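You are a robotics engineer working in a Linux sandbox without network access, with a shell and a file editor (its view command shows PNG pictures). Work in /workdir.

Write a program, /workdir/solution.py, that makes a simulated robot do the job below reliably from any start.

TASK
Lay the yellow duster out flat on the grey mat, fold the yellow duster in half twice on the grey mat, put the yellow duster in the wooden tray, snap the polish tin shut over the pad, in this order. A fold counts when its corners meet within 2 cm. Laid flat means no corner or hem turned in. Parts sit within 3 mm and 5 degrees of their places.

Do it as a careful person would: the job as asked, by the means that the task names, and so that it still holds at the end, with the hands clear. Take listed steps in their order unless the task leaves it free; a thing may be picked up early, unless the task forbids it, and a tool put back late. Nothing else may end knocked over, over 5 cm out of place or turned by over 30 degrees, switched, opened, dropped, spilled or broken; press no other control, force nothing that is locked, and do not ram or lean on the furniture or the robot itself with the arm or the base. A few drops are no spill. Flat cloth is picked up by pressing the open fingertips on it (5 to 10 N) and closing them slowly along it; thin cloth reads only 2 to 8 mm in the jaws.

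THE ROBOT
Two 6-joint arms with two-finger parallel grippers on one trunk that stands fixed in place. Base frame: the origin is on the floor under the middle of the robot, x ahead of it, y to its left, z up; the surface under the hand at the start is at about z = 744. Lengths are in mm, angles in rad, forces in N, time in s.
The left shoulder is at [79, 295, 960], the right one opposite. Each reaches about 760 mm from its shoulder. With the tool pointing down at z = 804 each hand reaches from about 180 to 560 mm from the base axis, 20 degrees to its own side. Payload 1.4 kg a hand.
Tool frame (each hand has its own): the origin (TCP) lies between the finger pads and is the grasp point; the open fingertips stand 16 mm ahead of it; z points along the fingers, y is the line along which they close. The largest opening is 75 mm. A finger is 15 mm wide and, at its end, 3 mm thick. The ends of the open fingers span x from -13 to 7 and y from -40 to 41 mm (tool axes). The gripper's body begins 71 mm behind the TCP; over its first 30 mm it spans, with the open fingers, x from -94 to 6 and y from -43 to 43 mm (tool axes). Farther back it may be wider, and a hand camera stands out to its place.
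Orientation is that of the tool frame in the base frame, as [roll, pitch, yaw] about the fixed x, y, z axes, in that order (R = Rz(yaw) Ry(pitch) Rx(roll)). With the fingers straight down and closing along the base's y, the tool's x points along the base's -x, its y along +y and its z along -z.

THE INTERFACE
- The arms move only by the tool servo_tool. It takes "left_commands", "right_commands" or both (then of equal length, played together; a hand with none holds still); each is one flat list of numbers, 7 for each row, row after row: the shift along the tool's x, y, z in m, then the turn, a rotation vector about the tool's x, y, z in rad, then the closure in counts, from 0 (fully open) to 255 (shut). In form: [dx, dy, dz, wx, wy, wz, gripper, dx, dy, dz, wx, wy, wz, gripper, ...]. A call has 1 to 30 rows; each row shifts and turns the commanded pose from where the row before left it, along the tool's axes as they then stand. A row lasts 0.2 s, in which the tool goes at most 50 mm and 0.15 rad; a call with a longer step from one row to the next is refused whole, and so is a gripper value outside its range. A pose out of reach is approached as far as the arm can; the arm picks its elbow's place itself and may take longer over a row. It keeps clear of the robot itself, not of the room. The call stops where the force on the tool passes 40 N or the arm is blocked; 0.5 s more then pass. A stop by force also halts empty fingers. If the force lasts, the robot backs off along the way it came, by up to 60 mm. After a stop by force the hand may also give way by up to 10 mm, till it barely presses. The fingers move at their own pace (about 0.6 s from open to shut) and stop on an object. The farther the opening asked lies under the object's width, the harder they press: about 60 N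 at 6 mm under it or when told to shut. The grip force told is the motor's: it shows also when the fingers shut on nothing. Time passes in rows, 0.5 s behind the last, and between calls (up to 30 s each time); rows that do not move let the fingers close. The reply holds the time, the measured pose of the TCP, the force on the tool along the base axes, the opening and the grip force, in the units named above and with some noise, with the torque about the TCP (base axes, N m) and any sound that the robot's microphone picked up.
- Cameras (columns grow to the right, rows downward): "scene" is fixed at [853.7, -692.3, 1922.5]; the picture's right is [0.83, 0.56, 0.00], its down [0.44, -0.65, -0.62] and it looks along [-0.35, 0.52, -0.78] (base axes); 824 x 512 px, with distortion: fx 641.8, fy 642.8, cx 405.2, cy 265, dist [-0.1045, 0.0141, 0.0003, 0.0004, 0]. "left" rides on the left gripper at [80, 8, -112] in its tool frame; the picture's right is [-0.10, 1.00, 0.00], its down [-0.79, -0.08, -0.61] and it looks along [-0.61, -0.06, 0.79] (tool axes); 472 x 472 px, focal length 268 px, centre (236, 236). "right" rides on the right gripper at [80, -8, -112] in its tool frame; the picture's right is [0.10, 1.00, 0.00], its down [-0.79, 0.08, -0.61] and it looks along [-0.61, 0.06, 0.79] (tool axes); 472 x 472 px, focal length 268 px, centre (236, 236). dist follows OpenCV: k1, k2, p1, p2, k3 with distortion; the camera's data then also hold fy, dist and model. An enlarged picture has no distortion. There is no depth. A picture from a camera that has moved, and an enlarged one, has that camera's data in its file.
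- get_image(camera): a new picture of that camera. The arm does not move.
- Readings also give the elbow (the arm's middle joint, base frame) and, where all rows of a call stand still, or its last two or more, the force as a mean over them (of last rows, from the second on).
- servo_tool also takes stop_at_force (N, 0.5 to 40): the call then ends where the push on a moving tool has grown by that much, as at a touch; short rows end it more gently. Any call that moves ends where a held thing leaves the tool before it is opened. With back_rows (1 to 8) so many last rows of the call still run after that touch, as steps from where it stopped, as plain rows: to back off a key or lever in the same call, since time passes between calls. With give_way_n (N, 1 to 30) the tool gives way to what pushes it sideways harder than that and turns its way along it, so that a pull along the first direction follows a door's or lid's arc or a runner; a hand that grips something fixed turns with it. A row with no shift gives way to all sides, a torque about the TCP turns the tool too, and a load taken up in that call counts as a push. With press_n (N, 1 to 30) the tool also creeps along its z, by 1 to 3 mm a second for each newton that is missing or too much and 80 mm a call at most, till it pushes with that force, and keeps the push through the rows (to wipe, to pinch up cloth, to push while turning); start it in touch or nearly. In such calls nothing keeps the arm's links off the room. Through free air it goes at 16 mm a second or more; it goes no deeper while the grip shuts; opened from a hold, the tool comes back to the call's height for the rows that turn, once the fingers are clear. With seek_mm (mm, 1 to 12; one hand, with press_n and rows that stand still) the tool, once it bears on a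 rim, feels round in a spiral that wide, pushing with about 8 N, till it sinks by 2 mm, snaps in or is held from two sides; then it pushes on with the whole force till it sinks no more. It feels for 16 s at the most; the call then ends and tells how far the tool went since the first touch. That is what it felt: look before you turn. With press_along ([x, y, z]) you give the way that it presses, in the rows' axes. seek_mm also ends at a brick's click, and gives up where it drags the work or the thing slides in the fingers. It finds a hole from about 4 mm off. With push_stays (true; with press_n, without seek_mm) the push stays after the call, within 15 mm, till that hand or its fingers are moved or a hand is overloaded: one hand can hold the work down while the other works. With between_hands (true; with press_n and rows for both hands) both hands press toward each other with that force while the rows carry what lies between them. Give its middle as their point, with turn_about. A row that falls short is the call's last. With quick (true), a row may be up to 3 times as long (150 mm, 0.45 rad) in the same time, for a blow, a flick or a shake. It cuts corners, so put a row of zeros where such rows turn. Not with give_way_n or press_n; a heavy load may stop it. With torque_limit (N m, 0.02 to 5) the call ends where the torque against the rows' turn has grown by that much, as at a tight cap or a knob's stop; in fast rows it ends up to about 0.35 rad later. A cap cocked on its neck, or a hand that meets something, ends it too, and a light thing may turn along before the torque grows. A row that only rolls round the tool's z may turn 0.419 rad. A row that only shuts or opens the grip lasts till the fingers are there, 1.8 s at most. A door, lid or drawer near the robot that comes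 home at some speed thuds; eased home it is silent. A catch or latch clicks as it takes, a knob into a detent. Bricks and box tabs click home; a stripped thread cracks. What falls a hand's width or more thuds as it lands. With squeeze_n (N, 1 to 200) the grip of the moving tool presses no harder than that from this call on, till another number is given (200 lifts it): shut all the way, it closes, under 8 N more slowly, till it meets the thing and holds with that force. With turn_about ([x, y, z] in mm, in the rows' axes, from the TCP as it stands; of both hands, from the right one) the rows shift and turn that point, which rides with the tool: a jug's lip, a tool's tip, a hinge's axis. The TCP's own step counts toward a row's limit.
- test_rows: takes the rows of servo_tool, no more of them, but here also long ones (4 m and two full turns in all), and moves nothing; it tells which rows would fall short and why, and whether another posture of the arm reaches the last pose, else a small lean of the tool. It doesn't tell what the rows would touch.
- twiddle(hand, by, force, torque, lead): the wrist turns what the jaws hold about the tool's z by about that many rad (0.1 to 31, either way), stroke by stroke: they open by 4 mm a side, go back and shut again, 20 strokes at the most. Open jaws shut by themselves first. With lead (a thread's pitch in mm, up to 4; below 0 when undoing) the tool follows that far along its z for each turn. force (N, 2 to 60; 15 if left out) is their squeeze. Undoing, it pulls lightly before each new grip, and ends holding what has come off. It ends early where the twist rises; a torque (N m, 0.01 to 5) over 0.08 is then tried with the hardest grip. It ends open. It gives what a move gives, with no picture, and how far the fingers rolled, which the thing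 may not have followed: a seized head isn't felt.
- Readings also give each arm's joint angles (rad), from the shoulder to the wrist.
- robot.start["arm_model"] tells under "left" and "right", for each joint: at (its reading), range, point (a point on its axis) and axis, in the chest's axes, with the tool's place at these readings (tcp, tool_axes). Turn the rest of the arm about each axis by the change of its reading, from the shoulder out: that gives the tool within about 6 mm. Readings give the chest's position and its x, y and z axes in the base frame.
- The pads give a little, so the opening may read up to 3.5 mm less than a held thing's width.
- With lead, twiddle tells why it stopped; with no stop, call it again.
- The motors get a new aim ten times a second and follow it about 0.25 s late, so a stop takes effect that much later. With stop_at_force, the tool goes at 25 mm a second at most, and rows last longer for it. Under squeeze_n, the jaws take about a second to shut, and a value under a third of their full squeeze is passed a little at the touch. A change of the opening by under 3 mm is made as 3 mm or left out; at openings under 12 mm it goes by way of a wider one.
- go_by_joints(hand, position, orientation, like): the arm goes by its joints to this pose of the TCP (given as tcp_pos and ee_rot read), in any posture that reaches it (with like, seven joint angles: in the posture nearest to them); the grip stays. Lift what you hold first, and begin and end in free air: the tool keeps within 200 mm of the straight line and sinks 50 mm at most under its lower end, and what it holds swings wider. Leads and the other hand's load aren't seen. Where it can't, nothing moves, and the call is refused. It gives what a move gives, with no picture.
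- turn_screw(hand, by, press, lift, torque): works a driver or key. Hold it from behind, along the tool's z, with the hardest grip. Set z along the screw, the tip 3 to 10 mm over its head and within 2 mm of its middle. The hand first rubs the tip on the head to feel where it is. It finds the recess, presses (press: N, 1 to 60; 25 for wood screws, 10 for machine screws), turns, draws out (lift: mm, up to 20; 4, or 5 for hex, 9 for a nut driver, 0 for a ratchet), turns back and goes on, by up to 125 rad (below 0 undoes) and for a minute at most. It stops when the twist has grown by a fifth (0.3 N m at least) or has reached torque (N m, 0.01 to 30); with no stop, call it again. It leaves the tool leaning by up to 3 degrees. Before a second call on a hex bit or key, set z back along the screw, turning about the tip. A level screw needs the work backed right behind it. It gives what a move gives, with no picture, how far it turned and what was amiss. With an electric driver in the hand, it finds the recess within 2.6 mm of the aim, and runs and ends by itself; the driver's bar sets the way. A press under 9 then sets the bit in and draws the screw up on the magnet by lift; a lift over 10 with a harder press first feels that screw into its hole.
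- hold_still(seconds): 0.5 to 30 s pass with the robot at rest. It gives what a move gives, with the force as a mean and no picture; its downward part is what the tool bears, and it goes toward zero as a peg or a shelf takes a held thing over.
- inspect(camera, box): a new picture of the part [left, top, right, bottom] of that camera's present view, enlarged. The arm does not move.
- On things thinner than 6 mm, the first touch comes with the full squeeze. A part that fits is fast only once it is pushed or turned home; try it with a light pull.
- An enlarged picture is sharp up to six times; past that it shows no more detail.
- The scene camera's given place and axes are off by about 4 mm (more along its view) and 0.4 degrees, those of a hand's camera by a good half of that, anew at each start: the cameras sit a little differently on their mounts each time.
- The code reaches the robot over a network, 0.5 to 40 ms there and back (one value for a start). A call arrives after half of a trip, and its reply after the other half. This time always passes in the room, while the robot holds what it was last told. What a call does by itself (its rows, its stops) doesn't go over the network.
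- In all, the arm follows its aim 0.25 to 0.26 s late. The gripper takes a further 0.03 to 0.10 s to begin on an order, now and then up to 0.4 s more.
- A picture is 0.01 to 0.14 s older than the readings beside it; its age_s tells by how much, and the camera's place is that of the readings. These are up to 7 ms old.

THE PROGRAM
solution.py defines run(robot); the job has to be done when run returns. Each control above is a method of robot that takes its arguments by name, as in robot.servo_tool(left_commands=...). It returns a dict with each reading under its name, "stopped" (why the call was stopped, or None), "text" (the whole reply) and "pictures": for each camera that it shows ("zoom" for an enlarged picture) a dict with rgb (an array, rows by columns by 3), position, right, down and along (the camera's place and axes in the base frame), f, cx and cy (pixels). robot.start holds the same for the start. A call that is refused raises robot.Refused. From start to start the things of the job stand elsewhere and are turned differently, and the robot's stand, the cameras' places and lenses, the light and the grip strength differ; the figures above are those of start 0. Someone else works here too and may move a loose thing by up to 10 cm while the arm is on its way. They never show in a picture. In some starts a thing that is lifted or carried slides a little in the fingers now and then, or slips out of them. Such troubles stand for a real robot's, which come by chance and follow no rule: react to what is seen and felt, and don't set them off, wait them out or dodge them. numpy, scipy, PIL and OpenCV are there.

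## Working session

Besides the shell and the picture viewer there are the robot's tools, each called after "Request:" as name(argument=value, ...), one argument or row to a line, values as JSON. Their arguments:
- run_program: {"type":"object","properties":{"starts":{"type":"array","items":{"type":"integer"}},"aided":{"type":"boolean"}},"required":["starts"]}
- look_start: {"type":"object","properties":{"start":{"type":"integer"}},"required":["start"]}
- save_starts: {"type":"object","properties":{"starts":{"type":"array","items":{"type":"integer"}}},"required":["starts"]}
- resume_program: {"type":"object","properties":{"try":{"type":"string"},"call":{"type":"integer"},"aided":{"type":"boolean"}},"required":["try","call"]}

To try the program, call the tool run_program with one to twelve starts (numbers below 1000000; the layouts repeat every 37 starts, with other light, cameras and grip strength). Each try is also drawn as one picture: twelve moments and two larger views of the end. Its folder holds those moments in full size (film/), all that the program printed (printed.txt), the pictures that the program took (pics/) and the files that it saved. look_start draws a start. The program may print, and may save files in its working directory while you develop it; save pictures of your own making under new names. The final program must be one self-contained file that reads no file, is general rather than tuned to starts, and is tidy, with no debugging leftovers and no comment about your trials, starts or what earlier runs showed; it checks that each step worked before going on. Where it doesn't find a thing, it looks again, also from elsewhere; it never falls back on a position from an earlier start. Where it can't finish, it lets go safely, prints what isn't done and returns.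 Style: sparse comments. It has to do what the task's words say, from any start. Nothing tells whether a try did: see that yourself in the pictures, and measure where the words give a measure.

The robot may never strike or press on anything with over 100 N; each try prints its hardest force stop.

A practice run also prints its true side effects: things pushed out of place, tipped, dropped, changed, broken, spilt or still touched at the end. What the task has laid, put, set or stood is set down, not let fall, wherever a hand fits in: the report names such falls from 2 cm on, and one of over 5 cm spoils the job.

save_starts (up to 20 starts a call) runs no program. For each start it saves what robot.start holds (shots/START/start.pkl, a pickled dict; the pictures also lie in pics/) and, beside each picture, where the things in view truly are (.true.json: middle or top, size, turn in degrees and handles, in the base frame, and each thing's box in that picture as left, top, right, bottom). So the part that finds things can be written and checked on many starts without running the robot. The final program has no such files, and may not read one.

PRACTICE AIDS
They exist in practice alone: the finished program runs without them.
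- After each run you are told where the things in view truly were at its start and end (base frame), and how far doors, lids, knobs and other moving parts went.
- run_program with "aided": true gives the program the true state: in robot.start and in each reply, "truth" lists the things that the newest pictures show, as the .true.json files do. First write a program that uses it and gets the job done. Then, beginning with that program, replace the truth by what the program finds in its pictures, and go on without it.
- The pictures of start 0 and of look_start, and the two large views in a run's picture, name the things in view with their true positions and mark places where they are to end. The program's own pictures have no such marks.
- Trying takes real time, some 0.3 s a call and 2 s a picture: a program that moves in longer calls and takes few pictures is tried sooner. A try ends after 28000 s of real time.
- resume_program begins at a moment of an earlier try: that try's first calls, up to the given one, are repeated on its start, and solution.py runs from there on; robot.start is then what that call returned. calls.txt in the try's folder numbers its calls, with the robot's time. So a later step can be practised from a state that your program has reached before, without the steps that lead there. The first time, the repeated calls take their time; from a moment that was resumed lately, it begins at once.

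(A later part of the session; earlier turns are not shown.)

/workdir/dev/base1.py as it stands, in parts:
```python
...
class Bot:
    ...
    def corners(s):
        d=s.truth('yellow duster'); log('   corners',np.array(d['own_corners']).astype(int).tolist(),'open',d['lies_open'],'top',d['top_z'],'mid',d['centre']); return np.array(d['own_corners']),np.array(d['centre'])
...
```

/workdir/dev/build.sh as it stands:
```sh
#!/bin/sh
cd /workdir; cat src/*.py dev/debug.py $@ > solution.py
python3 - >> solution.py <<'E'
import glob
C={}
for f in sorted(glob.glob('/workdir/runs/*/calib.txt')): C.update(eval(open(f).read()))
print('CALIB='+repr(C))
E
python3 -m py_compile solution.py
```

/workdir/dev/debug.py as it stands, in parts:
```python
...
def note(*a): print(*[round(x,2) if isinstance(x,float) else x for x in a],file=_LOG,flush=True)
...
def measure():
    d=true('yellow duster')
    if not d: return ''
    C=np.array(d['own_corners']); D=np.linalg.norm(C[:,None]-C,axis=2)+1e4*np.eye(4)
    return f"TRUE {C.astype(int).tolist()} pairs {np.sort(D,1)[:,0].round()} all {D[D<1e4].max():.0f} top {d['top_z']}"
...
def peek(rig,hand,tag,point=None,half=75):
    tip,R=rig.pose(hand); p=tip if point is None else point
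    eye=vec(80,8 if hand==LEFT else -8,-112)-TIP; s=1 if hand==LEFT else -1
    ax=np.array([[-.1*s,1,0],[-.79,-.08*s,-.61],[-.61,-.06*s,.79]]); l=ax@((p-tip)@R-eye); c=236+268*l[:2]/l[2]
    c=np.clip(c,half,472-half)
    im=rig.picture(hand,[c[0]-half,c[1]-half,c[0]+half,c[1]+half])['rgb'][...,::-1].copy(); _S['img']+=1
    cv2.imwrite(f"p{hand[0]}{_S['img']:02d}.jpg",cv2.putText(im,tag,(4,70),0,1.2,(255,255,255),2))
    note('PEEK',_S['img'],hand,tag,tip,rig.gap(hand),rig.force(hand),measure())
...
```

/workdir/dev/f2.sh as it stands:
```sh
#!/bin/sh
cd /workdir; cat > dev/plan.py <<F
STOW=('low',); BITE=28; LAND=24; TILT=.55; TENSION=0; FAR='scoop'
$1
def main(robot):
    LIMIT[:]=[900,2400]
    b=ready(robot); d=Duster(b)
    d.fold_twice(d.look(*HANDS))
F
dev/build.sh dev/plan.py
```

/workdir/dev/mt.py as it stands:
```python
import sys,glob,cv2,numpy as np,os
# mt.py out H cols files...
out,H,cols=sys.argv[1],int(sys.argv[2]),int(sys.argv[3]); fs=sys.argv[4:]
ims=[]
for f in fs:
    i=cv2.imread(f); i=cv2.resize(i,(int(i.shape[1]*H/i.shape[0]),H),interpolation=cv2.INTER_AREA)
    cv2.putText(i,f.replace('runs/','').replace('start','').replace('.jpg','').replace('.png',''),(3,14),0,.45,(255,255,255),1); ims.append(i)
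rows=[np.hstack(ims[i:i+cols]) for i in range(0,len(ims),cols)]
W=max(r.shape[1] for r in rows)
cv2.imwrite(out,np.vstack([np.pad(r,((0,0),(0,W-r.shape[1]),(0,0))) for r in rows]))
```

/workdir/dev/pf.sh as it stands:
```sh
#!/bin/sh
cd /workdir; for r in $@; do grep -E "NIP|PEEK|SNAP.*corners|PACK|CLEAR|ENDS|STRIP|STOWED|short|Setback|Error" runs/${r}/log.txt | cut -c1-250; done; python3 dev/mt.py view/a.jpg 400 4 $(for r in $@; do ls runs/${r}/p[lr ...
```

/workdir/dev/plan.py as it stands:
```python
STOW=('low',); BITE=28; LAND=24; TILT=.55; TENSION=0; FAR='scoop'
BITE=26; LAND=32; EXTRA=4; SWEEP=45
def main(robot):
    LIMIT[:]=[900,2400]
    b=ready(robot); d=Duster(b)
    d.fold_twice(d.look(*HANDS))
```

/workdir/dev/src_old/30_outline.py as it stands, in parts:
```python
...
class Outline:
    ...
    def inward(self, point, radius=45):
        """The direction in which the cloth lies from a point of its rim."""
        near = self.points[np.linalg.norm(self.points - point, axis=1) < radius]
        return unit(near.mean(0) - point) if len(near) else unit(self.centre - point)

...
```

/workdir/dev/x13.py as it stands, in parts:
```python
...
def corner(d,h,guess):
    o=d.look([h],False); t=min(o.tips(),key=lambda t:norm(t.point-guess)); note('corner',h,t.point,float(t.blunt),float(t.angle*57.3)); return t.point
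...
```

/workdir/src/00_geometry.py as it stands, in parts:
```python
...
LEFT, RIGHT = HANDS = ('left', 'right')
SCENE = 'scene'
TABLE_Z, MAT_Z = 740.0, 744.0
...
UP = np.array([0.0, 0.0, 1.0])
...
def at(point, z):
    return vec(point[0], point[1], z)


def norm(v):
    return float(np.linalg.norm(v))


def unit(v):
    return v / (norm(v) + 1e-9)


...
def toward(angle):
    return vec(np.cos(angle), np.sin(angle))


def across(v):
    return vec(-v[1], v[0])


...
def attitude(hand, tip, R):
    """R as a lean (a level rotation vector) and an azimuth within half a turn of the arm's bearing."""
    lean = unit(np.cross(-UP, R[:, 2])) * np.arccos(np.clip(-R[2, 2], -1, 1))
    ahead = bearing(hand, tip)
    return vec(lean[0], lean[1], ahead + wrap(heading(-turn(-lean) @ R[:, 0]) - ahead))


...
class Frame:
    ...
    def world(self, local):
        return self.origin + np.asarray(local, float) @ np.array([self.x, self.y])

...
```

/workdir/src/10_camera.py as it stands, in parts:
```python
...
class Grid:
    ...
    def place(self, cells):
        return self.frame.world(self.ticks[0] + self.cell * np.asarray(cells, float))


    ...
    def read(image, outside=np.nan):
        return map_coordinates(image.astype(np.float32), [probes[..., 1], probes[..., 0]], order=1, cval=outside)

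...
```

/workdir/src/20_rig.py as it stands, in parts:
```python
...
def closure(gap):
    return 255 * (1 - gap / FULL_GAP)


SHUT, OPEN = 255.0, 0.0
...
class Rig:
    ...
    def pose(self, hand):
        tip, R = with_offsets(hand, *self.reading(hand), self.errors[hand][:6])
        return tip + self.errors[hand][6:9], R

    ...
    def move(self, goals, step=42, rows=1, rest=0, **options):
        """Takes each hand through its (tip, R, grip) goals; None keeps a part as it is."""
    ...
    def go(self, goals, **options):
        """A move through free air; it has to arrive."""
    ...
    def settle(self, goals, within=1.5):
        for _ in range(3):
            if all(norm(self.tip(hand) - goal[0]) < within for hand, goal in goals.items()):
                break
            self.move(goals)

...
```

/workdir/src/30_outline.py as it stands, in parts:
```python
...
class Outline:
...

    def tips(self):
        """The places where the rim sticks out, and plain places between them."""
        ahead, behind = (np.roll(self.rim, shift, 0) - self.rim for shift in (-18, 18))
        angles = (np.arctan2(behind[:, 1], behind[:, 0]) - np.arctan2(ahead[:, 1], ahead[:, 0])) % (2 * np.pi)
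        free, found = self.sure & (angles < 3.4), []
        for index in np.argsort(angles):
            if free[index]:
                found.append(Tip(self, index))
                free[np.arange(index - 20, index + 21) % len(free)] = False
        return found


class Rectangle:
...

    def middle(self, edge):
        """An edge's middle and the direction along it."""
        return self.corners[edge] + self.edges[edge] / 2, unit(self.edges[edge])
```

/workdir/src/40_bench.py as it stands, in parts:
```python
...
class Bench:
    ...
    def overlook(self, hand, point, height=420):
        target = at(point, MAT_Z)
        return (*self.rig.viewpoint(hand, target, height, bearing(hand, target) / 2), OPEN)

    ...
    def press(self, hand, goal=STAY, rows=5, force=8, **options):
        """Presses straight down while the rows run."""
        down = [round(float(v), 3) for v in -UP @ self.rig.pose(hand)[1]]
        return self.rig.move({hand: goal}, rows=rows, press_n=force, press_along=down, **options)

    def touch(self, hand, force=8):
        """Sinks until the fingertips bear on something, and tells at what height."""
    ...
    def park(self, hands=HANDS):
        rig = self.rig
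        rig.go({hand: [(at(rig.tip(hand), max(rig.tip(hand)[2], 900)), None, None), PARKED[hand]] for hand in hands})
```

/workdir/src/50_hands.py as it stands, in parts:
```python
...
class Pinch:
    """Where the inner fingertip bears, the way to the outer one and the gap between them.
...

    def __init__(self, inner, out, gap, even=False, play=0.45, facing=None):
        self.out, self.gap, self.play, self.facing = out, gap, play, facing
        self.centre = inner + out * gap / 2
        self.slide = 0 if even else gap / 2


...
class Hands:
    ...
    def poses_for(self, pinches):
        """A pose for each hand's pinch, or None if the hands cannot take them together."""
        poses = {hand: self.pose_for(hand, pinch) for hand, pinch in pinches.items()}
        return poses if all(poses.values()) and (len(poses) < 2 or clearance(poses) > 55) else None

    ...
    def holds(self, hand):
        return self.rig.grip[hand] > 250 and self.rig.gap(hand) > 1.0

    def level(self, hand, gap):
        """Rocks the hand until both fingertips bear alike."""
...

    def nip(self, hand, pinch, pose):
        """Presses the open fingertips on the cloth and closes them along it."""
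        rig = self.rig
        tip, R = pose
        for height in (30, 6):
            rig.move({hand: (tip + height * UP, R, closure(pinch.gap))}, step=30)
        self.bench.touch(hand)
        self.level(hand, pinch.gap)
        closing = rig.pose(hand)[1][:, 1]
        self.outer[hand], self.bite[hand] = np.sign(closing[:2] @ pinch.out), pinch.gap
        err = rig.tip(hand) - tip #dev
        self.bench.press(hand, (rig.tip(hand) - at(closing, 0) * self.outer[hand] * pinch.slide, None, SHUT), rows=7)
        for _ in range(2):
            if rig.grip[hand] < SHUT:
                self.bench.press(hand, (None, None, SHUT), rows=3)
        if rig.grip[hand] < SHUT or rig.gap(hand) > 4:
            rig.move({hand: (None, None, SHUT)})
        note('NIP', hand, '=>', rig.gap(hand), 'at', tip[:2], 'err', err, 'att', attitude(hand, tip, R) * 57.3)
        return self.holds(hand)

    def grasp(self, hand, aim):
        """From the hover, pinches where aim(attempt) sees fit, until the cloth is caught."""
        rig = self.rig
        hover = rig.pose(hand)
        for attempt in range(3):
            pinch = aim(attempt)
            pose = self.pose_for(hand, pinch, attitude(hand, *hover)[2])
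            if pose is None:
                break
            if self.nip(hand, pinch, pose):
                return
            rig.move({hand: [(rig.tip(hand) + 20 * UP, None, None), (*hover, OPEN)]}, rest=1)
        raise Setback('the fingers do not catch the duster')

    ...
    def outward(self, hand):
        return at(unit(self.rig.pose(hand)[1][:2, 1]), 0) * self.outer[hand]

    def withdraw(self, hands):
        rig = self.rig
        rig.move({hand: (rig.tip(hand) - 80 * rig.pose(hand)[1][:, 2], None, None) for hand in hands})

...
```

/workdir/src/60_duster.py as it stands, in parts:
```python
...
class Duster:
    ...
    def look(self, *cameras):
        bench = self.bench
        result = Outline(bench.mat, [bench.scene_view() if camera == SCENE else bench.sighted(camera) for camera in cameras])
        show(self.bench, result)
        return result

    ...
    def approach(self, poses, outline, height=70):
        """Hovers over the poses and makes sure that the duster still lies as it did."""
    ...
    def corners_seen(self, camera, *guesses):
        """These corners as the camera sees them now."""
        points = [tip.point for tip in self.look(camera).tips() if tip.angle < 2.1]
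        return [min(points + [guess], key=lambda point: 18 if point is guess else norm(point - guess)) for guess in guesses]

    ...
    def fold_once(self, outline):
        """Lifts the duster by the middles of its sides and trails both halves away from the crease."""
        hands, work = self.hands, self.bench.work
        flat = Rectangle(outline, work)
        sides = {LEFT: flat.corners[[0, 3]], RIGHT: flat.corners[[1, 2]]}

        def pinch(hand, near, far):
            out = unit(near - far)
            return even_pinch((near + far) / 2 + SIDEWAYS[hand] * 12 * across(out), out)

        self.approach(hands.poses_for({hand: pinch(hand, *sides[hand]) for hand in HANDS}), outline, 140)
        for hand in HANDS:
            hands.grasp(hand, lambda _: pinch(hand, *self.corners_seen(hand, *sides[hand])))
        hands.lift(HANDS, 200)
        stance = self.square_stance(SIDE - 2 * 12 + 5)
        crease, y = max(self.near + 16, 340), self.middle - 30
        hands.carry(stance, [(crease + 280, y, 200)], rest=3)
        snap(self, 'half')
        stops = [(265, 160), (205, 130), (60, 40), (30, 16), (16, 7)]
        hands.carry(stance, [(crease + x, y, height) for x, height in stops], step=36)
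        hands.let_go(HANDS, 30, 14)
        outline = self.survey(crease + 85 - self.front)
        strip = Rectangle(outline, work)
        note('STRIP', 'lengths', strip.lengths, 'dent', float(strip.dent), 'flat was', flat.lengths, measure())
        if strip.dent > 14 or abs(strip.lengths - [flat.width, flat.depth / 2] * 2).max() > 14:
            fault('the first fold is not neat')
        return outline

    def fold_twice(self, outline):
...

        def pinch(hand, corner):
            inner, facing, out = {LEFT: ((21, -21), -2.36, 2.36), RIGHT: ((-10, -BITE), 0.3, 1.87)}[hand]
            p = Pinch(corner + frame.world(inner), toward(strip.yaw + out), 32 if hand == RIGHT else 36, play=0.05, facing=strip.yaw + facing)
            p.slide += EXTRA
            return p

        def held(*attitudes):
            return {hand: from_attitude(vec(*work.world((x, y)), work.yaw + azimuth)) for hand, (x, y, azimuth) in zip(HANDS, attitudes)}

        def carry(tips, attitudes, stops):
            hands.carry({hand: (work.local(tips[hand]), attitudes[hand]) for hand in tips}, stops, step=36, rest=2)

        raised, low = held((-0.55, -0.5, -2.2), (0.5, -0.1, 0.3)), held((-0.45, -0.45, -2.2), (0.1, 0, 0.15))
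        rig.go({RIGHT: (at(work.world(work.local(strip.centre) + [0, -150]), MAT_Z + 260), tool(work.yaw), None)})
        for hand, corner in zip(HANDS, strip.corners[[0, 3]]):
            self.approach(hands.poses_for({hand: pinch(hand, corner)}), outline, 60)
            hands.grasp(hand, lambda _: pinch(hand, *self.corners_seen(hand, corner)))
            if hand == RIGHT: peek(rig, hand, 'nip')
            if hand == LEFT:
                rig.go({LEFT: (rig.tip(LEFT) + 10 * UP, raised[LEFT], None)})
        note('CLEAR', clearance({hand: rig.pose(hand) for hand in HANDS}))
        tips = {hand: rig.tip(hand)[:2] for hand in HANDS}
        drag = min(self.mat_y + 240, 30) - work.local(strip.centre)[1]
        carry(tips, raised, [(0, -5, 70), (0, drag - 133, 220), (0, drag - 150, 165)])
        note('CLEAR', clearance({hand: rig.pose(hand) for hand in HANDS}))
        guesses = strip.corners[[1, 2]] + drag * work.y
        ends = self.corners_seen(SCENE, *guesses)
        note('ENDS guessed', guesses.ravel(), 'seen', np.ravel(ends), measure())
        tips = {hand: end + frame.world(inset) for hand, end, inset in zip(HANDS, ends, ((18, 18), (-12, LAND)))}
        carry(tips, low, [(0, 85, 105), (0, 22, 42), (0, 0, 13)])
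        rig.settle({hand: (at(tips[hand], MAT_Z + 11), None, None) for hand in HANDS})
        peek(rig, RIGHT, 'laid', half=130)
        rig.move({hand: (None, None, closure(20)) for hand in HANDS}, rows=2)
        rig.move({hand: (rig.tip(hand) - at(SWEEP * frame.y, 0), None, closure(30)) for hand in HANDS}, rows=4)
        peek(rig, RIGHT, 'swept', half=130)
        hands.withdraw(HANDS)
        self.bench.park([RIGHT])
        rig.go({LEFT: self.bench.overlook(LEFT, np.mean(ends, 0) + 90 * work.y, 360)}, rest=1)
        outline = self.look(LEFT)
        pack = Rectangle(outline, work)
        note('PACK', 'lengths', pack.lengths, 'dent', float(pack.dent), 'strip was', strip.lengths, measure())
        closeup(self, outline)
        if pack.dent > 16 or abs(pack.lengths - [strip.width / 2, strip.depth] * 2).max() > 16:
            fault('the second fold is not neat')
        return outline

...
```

View /workdir/view/a.jpg

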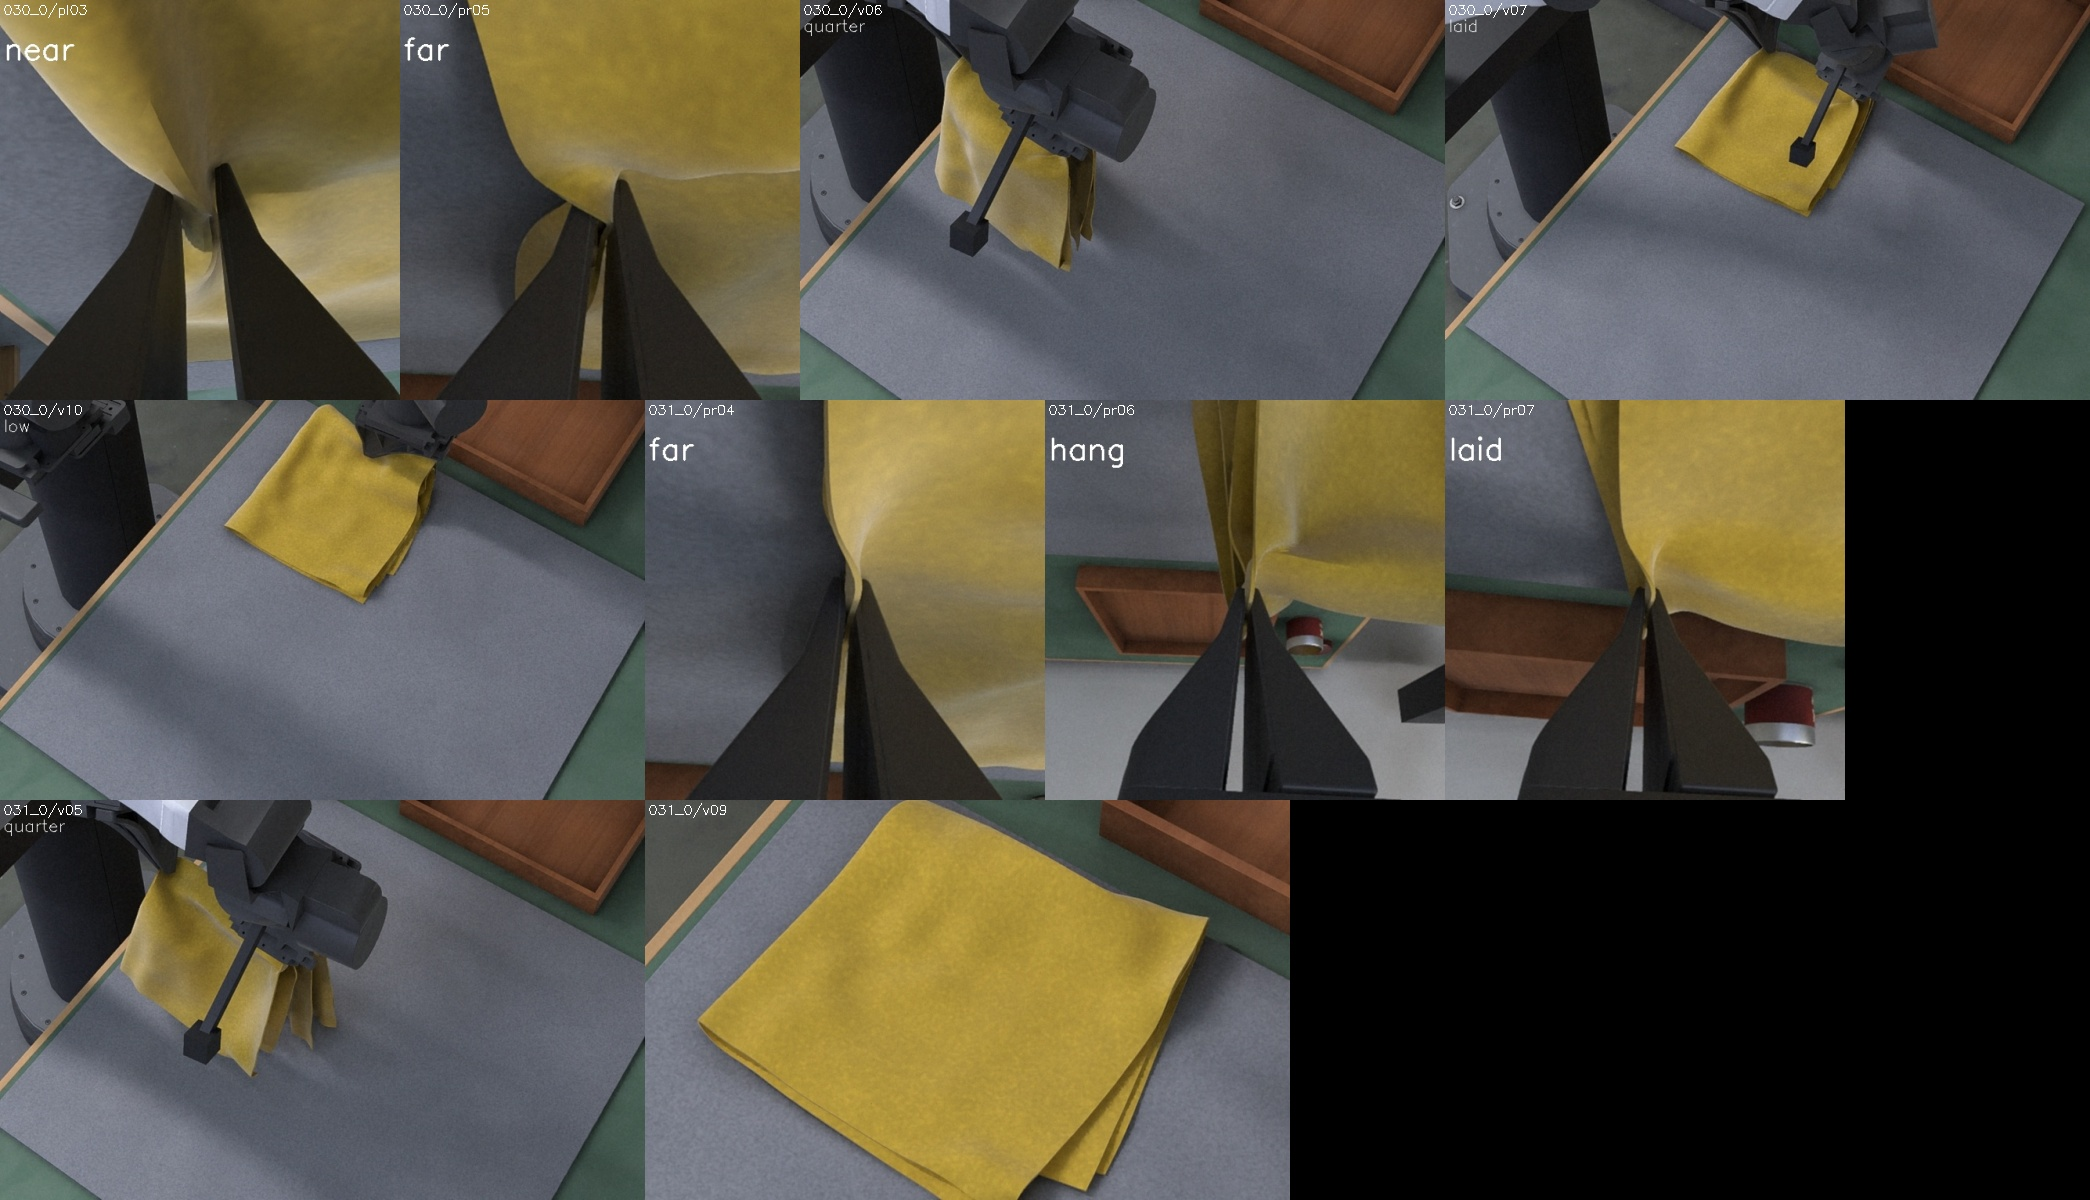

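```bash
cd /workdir; python3 - <<'E'
import re
p='src/50_hands.py'; s=open(p).read()
old=s[s.index("    def nip(self"):s.index("    def grasp(self")]
new='''    def gather(self, hand):
        """Closes in steps and moves the hand along, so that the inner fingertip keeps its place."""
        rig = self.rig
        start, wide, out, lead = rig.tip(hand), rig.gap(hand), self.outward(hand), 5.0
        for gap in (*np.linspace(wide, 13, 4)[1:], 0):
            lag = (wide - max(gap, 4)) / 2 + (rig.tip(hand) - start) @ out
            self.bench.press(hand, [(rig.tip(hand) - lead * out, None, None),
                                    (rig.tip(hand) - (lead + lag) * out, None, closure(gap))], rows=2)
            lag = (wide - rig.gap(hand)) / 2 + (rig.tip(hand) - start) @ out
            note('   gather', rig.gap(hand), 'lead', float(lead), 'lag', float(lag))
            lead = np.clip(lead + 0.7 * lag, 0, 14)

    def nip(self, hand, pinch, pose):
        """Presses the open fingertips on the cloth and closes them along it."""
        rig = self.rig
        tip, R = pose
        for height in (30, 6):
            rig.move({hand: (tip + height * UP, R, closure(pinch.gap))}, step=30)
        self.bench.touch(hand)
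        self.level(hand, pinch.gap)
        closing = rig.pose(hand)[1][:, 1]
        self.outer[hand], self.bite[hand] = np.sign(closing[:2] @ pinch.out), pinch.gap
        err = rig.tip(hand) - tip #dev
        if pinch.layers > 1:
            self.gather(hand)
        else:
            self.bench.press(hand, (rig.tip(hand) - self.outward(hand) * pinch.slide, None, SHUT), rows=7)
        for _ in range(2):
            if rig.grip[hand] < SHUT:
                self.bench.press(hand, (None, None, SHUT), rows=3)
        if rig.grip[hand] < SHUT or rig.gap(hand) > 4:
            rig.move({hand: (None, None, SHUT)})
        note('NIP', hand, '=>', rig.gap(hand), 'at', tip[:2], 'err', err, 'att', attitude(hand, tip, R) * 57.3)
        return self.holds(hand)

'''
s=s.replace(old,new)
s=s.replace("""even=False, play=0.45, facing=None):
        self.out, self.gap, self.play, self.facing = out, gap, play, facing""","""even=False, play=0.45, facing=None, layers=1):
        self.out, self.gap, self.play, self.facing, self.layers = out, gap, play, facing, layers""")
open(p,'w').write(s)

p='src/60_duster.py'; s=open(p).read()
old=s[s.index("        def pinch(hand, corner):\n            inner, facing"):s.index("        def held(")]
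new='''        def pinch(hand, corner):
            inner, facing, out = {LEFT: ((21, -21), -2.36, 2.36), RIGHT: ((-INSET, -BITE), 0.15, 1.72)}[hand]
            return Pinch(corner + frame.world(inner), toward(strip.yaw + out), 38, play=0.05, facing=strip.yaw + facing, layers=2)

'''
s=s.replace(old,new)
old=s[s.index("        tips = {hand: end + frame.world(inset)"):s.index("        self.bench.park([RIGHT])\n        rig.go({LEFT: self.bench.overlook(LEFT, np.mean(ends")]
new='''        tips = {hand: end + frame.world(inset) for hand, end, inset in zip(HANDS, ends, ((18, LAND - 8), (-INSET, LAND)))}
        carry(tips, low, [(0, 85, 110), (0, 55, 75)])
        shift = self.corners_seen(RIGHT, ends[1])[0] - ends[1]
        note('ENDS shift', shift, measure())
        tips = {hand: tip + shift for hand, tip in tips.items()}
        carry(tips, low, [(0, 20, 38), (0, 0, 13)])
        rig.settle({hand: (at(tips[hand], MAT_Z + 11), None, None) for hand in HANDS})
        peek(rig, RIGHT, 'laid', half=130)
        rig.move({hand: (rig.tip(hand) - at(SWEEP * frame.y, 0), None, closure(30)) for hand in HANDS}, rows=3)
        peek(rig, RIGHT, 'open', half=130)
        hands.withdraw(HANDS)
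'''
s=s.replace(old,new)
s=s.replace("crease, y = max(self.near + 16, 340), self.middle - 30","crease, y = max(self.near + 16, 340), np.clip(-145, self.mat_y - 62, self.mat_y + 62)")
open(p,'w').write(s)
E
dev/f2.sh "BITE=30; LAND=42; INSET=18; SWEEP=8"; grep -E "round pad|polish tin" runs/01[5-9]*/log.txt runs/02[0-4]*/log.txt 2>/dev/null | grep -E "seek|pressed|pad in" | cut -c1-700 | head -5
```

```text
runs/018_start1/log.txt:pad in {'name': 'round pad', 'centre': [437.0, 138.0, 774.0], 'size': [38.0, 38.0, 17.0], 'yaw': -15.0, 'tilt': 0, 'foot_top_z': [766.0, 783.0]}
runs/018_start1/log.txt:seek [417.8 136.6 774.8] {'name': 'polish tin lid', 'centre': [427.0, 135.0, 787.0], 'size': [58.0, 58.0, 13.0], 'yaw': -113.0, 'tilt': 18, 'foot_top_z': [770.0, 804.0]} {'name': 'polish tin', 'centre': [433.0, 134.0, 763.0], 'size': [54.0, 54.0, 46.0], 'yaw': -72.0, 'tilt': 0, 'foot_top_z': [740.0, 786.0]}
runs/018_start1/log.txt:pressed 2.95 [ 1.6  0.6 29.9] {'name': 'polish tin lid', 'centre': [427.0, 134.0, 787.0], 'size': [58.0, 58.0, 13.0], 'yaw': -114.0, 'tilt': 18, 'foot_top_z': [769.0, 804.0]}
```

Request:
resume_program(
  try="028_start0",
  call=135,
  aided=true,
)

```text
start 0: the program ran to its end; ended at 211 s after 53 calls; force stops 0; side effects: none; picture: runs/037_start0/film.png
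truly, at the start (base frame, mm): yellow duster middle [376.0, 24.0, 762.0], its own corners [[350.0, 71.0, 746.0], [274.0, -15.0, 731.0], [392.0, 24.0, 775.0], [497.0, 88.0, 741.0]], 29% lying open; grey mat top [545.0, -175.0, 744.0], turned -90.0 degrees; wooden tray top [560.0, 220.0, 746.0], turned -90.0 degrees; polish tin middle [387.0, 241.0, 763.0], turned -81.0 degrees; round pad middle [351.0, 147.0, 748.0], turned 101.0 degrees; polish tin lid middle [346.0, 335.0, 746.0], turned -28.0 degrees; wooden tray middle [560.0, 220.0, 755.0], turned -90.0 degrees
truly, at the end (base frame, mm): yellow duster middle [420.0, -73.0, 748.0], its own corners [[498.0, -157.0, 767.0], [484.0, -120.0, 759.0], [499.0, -165.0, 745.0], [499.0, -156.0, 747.0]], 26% lying open; grey mat top [545.0, -175.0, 744.0], turned -90.0 degrees; wooden tray top [560.0, 220.0, 746.0], turned -90.0 degrees; polish tin middle [387.0, 241.0, 763.0], turned -81.0 degrees; round pad middle [351.0, 147.0, 748.0], turned 101.0 degrees; polish tin lid middle [346.0, 335.0, 746.0], turned -28.0 degrees; left chest side middle [545.0, -555.0, 813.0], turned -90.0 degrees; wooden tray middle [560.0, 220.0, 755.0], turned -90.0 degrees; chest cover board middle [395.0, -615.0, 757.0], turned -90.0 degrees; chest partition middle [545.0, -615.0, 796.0], turned -90.0 degrees
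```

```bash
cd /workdir; dev/pf.sh 037_start0; grep -E "gather|sighted" runs/037_start0/log.txt
```

```text
NIP left => 2.2 at [364.8  24.1] err [0.5 2.4 3.9] att [  -1.9    2.1 -137.3]
NIP right => 5.0 at [528.5  10.8] err [ 0.4 -0.3  0.5] att [  2.1 -19.9   6. ]
PEEK 6 right nip [533.8  -5.1 745.3] 5.0 [-0.9  3.1  8.6] TRUE [[518, 2, 760], [522, 4, 746], [514, -329, 745], [514, -319, 747]] pairs [15. 15. 10. 10.] all 333 top 760.0
CLEAR 23.17
CLEAR 80.64
ENDS guessed [ 347.1 -144.8  523.5 -150.5] seen [ 347.1 -144.8  523.5 -150.5] TRUE [[515, 19, 914], [516, 28, 900], [502, -165, 745], [502, -155, 747]] pairs [17. 17. 10. 10.] all 250 top 914.0
ENDS shift [0. 0.] TRUE [[500, -51, 834], [500, -48, 818], [502, -165, 745], [502, -155, 747]] pairs [16. 16. 10. 10.] all 145 top 835.0
PEEK 9 right laid [ 507.8 -107.5  755.4] 2.6 [-2.1  0.4  0.5] TRUE [[500, -105, 772], [498, -104, 756], [499, -164, 745], [499, -155, 747]] pairs [16. 16.  9.  9.] all 65 top 774.0
PEEK 10 right open [ 505.5 -115.1  752.7] 29.7 [ 2.1  0.8 -0.4] TRUE [[488, -112, 781], [495, -106, 763], [499, -165, 745], [499, -155, 747]] pairs [20. 20. 10. 10.] all 65 top 781.0
PACK lengths [175.3 183.8 177.4 178.1] dent 5.34 strip was [356.6 176.5 352.5 172.5] TRUE [[498, -157, 767], [484, -120, 759], [499, -165, 745], [499, -156, 747]] pairs [20. 40.  9.  9.] all 49 top 767.0
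  sighted left 114 [-1.2  2.4 -0.7] [ 0.6 -0.3  0.2]
  sighted right 93 [-3.2 -0.6 -0.4] [-0.4 -0.5 -0. ]
  sighted left 25 [ 1.9 -3.   1.2] [-0.4 -0.3  0.2]
  sighted left 25 [ 1.9 -3.2  1.1] [-0.4 -0.3  0.1]
   gather 29.6 lead 5.0 lag -1.02
   gather 19.2 lead 4.29 lag -2.81
   gather 10.8 lead 2.32 lag -5.32
   gather 2.2 lead 0.0 lag -4.57
  sighted right 42 [ 0.7 -1.4  0.2] [-0.3 -0.3  0.4]
  sighted right 43 [ 0.7 -1.5  0.1] [-0.3 -0.2  0.4]
   gather 29.7 lead 5.0 lag -0.48
   gather 21.2 lead 4.67 lag -1.32
   gather 11.8 lead 3.74 lag -1.24
   gather 5.0 lead 2.88 lag 0.3
  sighted right 20 [ 0.4 -1.2 -1.5] [-0.2 -0.2  0.3]
  sighted left 109 [-1.4  1.3 -1.5] [ 0.7 -0.3  0.1]
```

View /workdir/view/a.jpg

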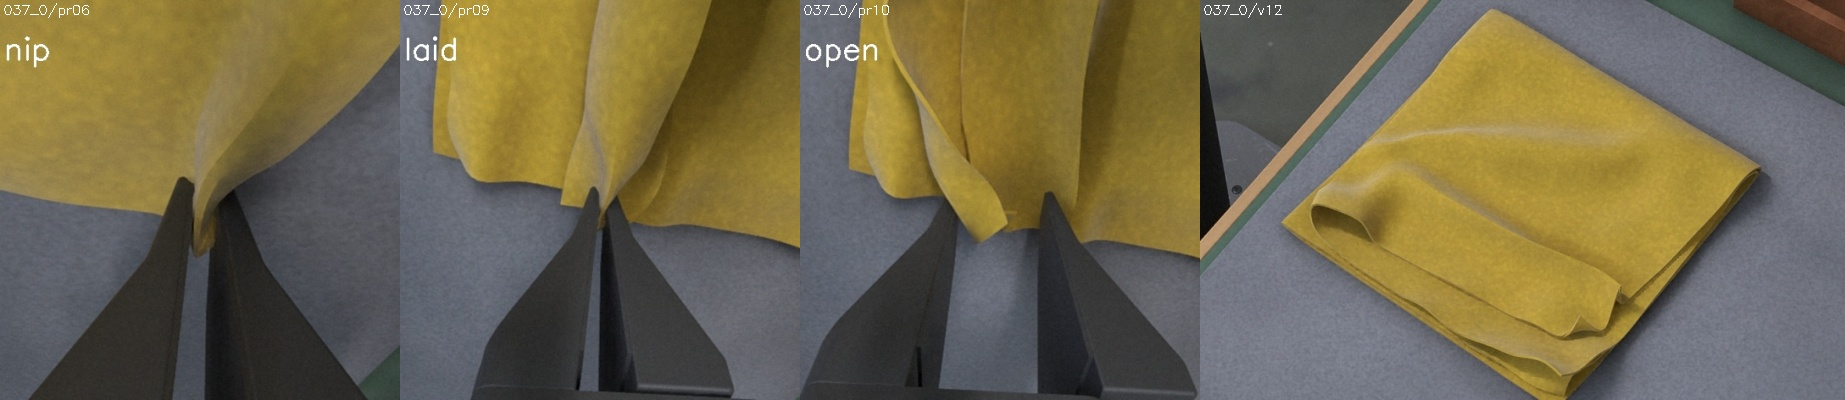

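```bash
cd /workdir; grep -E "^VIEW|#(2[0-9]|3[0-9]) " runs/037_start0/log.txt | cut -c1-200; python3 dev/mt.py view/a.jpg 500 4 runs/037_start0/v0[1-8].jpg; cat runs/037_start0/calib.txt | tr ',' '\n' | tail -8 | tr '\n' ' '
```

```text
VIEW 1 #3 t=0 A=0.52 corners [[528, 23, 752], [530, 27, 745], [513, -332, 745], [513, -322, 747]] open 0.51 top 758.0
VIEW 2 #7 t=158 A=0.50 corners [[528, 23, 752], [530, 27, 745], [513, -332, 745], [513, -322, 747]] open 0.51 top 758.0
VIEW 3 #8 t=158 A=0.28 corners [[528, 23, 752], [530, 27, 745], [513, -332, 745], [513, -322, 747]] open 0.51 top 758.0
  #20 servo_tool t=173.3 w=37 4 {'press_n': 8} l[370, 4, 765] F[0, -2, 8] g2.2
  #21 servo_tool t=175.0 w=42 6  l[359, 13, 771] F[1, 0, 0] g2.3
  #22 servo_tool t=178.0 w=49 12  r[500, 15, 825] F[1, 0, 1] g75.0
VIEW 4 #24 t=178 A=0.53 corners [[526, 23, 752], [528, 27, 745], [513, -331, 745], [513, -321, 747]] open 0.5 top 758.0
VIEW 5 #25 t=178 A=0.10 corners [[526, 23, 752], [528, 27, 745], [513, -331, 745], [513, -321, 747]] open 0.5 top 758.0
  #26 servo_tool t=179.7 w=56 2  r[513, 14, 789] F[-3, -1, 0] g37.6
  #27 servo_tool t=180.5 w=58 1  r[514, 14, 769] F[0, 0, 1] g37.6
  #28 servo_tool t=182.0 w=61 5 {'press_n': 8} r[514, 14, 763] F[1, 2, 10] g37.5
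  #29 servo_tool t=183.0 w=63 2 {'press_n': 8} r[514, 14, 763] F[0, 1, 10] g37.5
  #30 servo_tool t=183.9 w=66 2 {'press_n': 8} r[514, 14, 763] F[1, 0, 5] g37.5
  #31 servo_tool t=184.8 w=68 2 {'press_n': 8} r[514, 15, 762] F[-3, -2, 8] g37.5
  #32 servo_tool t=186.3 w=71 4 {'press_n': 8} r[515, 10, 762] F[0, 3, 9] g29.7
  #33 servo_tool t=188.1 w=76 4 {'press_n': 8} r[516, 5, 763] F[-2, 1, 8] g21.2
  #34 servo_tool t=189.5 w=80 4 {'press_n': 8} r[516, 0, 763] F[-4, 0, 7] g11.8
  #35 servo_tool t=190.8 w=83 4 {'press_n': 8} r[518, -1, 763] F[-1, 4, 8] g5.0
  #36 servo_tool t=191.6 w=85 1  r[518, -1, 763] F[-1, 3, 9] g5.0
  #38 servo_tool t=195.0 w=96 14  l[360, 44, 928] F[2, 0, 1] g2.3 r[516, 16, 918] F[-3, 0, -2] g2.6
VIEW 7 #39 t=195 A=0.40 corners [[515, 19, 914], [516, 28, 900], [502, -165, 745], [502, -155, 747]] open 0.3 top 914.0
VIEW 8 #41 t=197 A=0.07 corners [[500, -51, 834], [500, -48, 818], [502, -165, 745], [502, -155, 747]] open 0.26 top 835.0
VIEW 11 #52 t=210 A=0.27 corners [[498, -157, 767], [484, -120, 759], [499, -165, 745], [499, -156, 747]] open 0.26 top 767.0
 -0.06814889501003175  1.589276675909195]  'mat': ([550.6858613791942  -178.16646673590265]  -0.0011865540853156636)  'work': ([0.0  0.0]  -0.0011865540853156636)}}
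```

View /workdir/view/a.jpg

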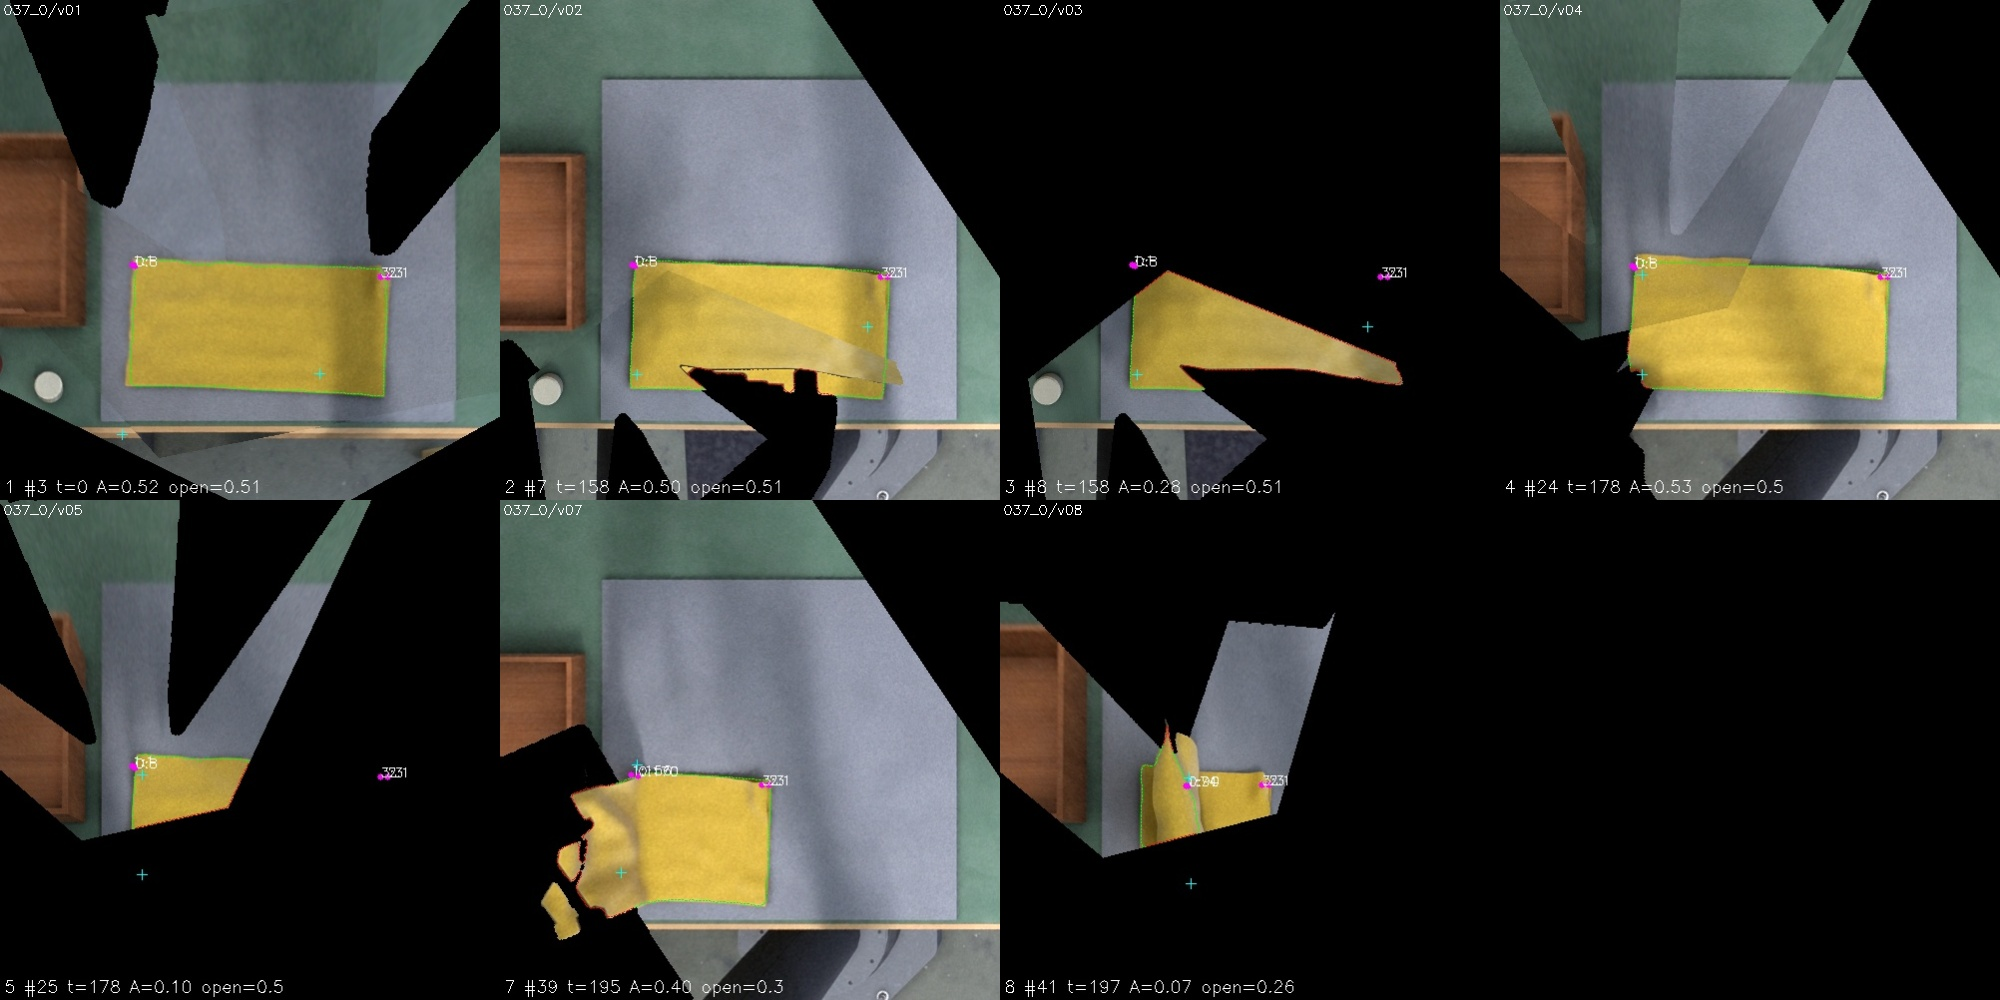

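```bash
cd /workdir; python3 - <<'E'
p='src/30_outline.py'; s=open(p).read()
s=s.replace('''    def tips(self):
        """The places where the rim sticks out''','''    def corner(self, guess, inward, reach=20):
        """The corner near the guess whose edges face against these two directions."""
        along = np.roll(self.rim, -3, 0) - np.roll(self.rim, 3, 0)
        facing = np.c_[-along[:, 1], along[:, 0]] @ inward.T / (np.linalg.norm(along, axis=1, keepdims=True) + 1e-9)
        for _ in range(2):
            local = (self.rim - guess) @ inward.T
            on_edge = self.sure[:, None] & (facing > 0.85) & (abs(local) < reach) & (abs(local[:, ::-1] - 28) < 24)
            guess = guess + [np.median(local[on, k]) if on.sum() > 4 else 0 for k, on in enumerate(on_edge.T)] @ inward
            reach = 12
        return guess

    def tips(self):
        """The places where the rim sticks out''')
open(p,'w').write(s)

p='src/60_duster.py'; s=open(p).read()
old=s[s.index("        for hand, corner in zip(HANDS, strip.corners[[0, 3]]):"):s.index("            if hand == RIGHT: peek")]
new='''        for hand, index in zip(HANDS, (0, 3)):
            self.approach(hands.poses_for({hand: pinch(hand, strip.corners[index])}), outline, 75)
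            hands.grasp(hand, lambda _: pinch(hand, self.look(SCENE, hand).corner(strip.corners[index], strip.inward(index))))
'''
s=s.replace(old,new)
old=s[s.index("        ends = self.corners_seen(SCENE, *guesses)"):s.index("        peek(rig, RIGHT, 'open'")]
new='''        seen = self.look(SCENE)
        ends = [seen.corner(guess, strip.inward(index), 40) for guess, index in zip(guesses, (1, 2))]
        note('ENDS guessed', guesses.ravel(), 'seen', np.ravel(ends), measure())
        tips = {hand: end + frame.world(inset) for hand, end, inset in zip(HANDS, ends, ((18, LAND - 6), (-INSET, LAND)))}
        carry(tips, low, [(0, 125, 115), (0, 75, 60)])
        shift = self.look(RIGHT).corner(ends[1], strip.inward(2)) - ends[1]
        note('ENDS shift', shift, measure())
        tips = {hand: tip + shift for hand, tip in tips.items()}
        carry(tips, low, [(0, 45, 26), (0, 0, 15)])
        rig.settle({hand: (at(tips[hand], MAT_Z + 14), None, None) for hand in HANDS})
        peek(rig, RIGHT, 'laid', half=130)
        rig.move({hand: [(rig.tip(hand) - at(10 * frame.y, -2), None, closure(22)),
                         (rig.tip(hand) - at(SWEEP * frame.y, -10), None, None)] for hand in HANDS}, rows=3)
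'''
s=s.replace(old,new)
open(p,'w').write(s)
p='src/30_outline.py'; s=open(p).read()
s=s.replace('''    def middle(self, edge):''','''    def inward(self, corner):
        """The directions of the two edges that leave a corner."""
        return np.array([unit(self.edges[corner]), across(unit(self.edges[corner]))])

    def middle(self, edge):''')
open(p,'w').write(s)
E
dev/f2.sh "BITE=26; LAND=32; INSET=20; SWEEP=45"
```

```text
(no output)
```

Request:
resume_program(
  try="028_start0",
  call=135,
  aided=true,
)

```text
start 0: the program ran to its end; ended at 208 s after 51 calls; force stops 0; side effects: none; picture: runs/038_start0/film.png
truly, at the start (base frame, mm): yellow duster middle [376.0, 24.0, 762.0], its own corners [[350.0, 71.0, 746.0], [274.0, -15.0, 731.0], [392.0, 24.0, 775.0], [497.0, 88.0, 741.0]], 29% lying open; grey mat top [545.0, -175.0, 744.0], turned -90.0 degrees; wooden tray top [560.0, 220.0, 746.0], turned -90.0 degrees; polish tin middle [387.0, 241.0, 763.0], turned -81.0 degrees; round pad middle [351.0, 147.0, 748.0], turned 101.0 degrees; polish tin lid middle [346.0, 335.0, 746.0], turned -28.0 degrees; wooden tray middle [560.0, 220.0, 755.0], turned -90.0 degrees
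truly, at the end (base frame, mm): yellow duster middle [424.0, -105.0, 749.0], its own corners [[524.0, -168.0, 761.0], [498.0, -149.0, 779.0], [518.0, -175.0, 745.0], [516.0, -167.0, 747.0]], 25% lying open; grey mat top [545.0, -175.0, 744.0], turned -90.0 degrees; wooden tray top [560.0, 220.0, 746.0], turned -90.0 degrees; polish tin middle [387.0, 241.0, 763.0], turned -81.0 degrees; round pad middle [351.0, 147.0, 748.0], turned 101.0 degrees; polish tin lid middle [346.0, 335.0, 746.0], turned -28.0 degrees; left chest side middle [545.0, -555.0, 813.0], turned -90.0 degrees; chest cover board middle [395.0, -615.0, 757.0], turned -90.0 degrees; wooden tray middle [560.0, 220.0, 755.0], turned -90.0 degrees; chest partition middle [545.0, -615.0, 796.0], turned -90.0 degrees
```

```bash
cd /workdir; dev/pf.sh 038_start0; grep -E "gather" runs/038_start0/log.txt
```

```text
NIP left => 2.0 at [366.4  23.2] err [1.2 2.1 4.7] att [  -1.9    2.1 -137.3]
NIP right => 5.4 at [516.5  15.4] err [-0.6 -0.5  0.4] att [  2.1 -17.1   7. ]
PEEK 6 right nip [523.3  -1.9 745.6] 5.4 [-2.3  1.1  6. ] TRUE [[526, 6, 764], [521, 6, 762], [514, -330, 745], [513, -321, 747]] pairs [5. 5. 9. 9.] all 337 top 764.0
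CLEAR 14.92
CLEAR 66.06
ENDS guessed [ 347.1 -144.8  523.6 -150.5] seen [ 349.4 -174.7  525.  -175.1] TRUE [[525, 29, 916], [520, 27, 916], [520, -171, 745], [519, -161, 747]] pairs [ 5.  5. 10. 10.] all 263 top 916.0
ENDS shift [6.8 1.9] TRUE [[515, -61, 816], [509, -61, 817], [520, -171, 745], [519, -161, 747]] pairs [ 6.  6. 10. 10.] all 132 top 818.0
PEEK 9 right laid [ 513.5 -140.2  758.5] 2.2 [0.1 0.1 1.1] TRUE [[523, -136, 770], [518, -136, 771], [520, -171, 745], [520, -163, 747]] pairs [5. 5. 8. 8.] all 44 top 774.0
PEEK 10 right open [ 510.9 -185.2  765. ] 22.4 [0.1 0.  0.5] TRUE [[524, -168, 761], [504, -168, 767], [518, -175, 745], [516, -167, 747]] pairs [16. 21.  8.  8.] all 27 top 774.0
PACK lengths [176.  183.3 166.7 183.8] dent 12.39 strip was [356.6 176.6 352.5 172.5] TRUE [[524, -168, 761], [498, -149, 779], [518, -175, 745], [516, -167, 747]] pairs [16. 37.  8.  8.] all 47 top 779.0
   gather 29.7 lead 5.0 lag -0.29
   gather 21.9 lead 4.79 lag -1.6
   gather 12.9 lead 3.67 lag -3.87
   gather 2.0 lead 0.96 lag -3.26
   gather 29.8 lead 5.0 lag -0.75
   gather 21.1 lead 4.48 lag -1.23
   gather 11.2 lead 3.62 lag -1.07
   gather 5.4 lead 2.87 lag -1.26
```

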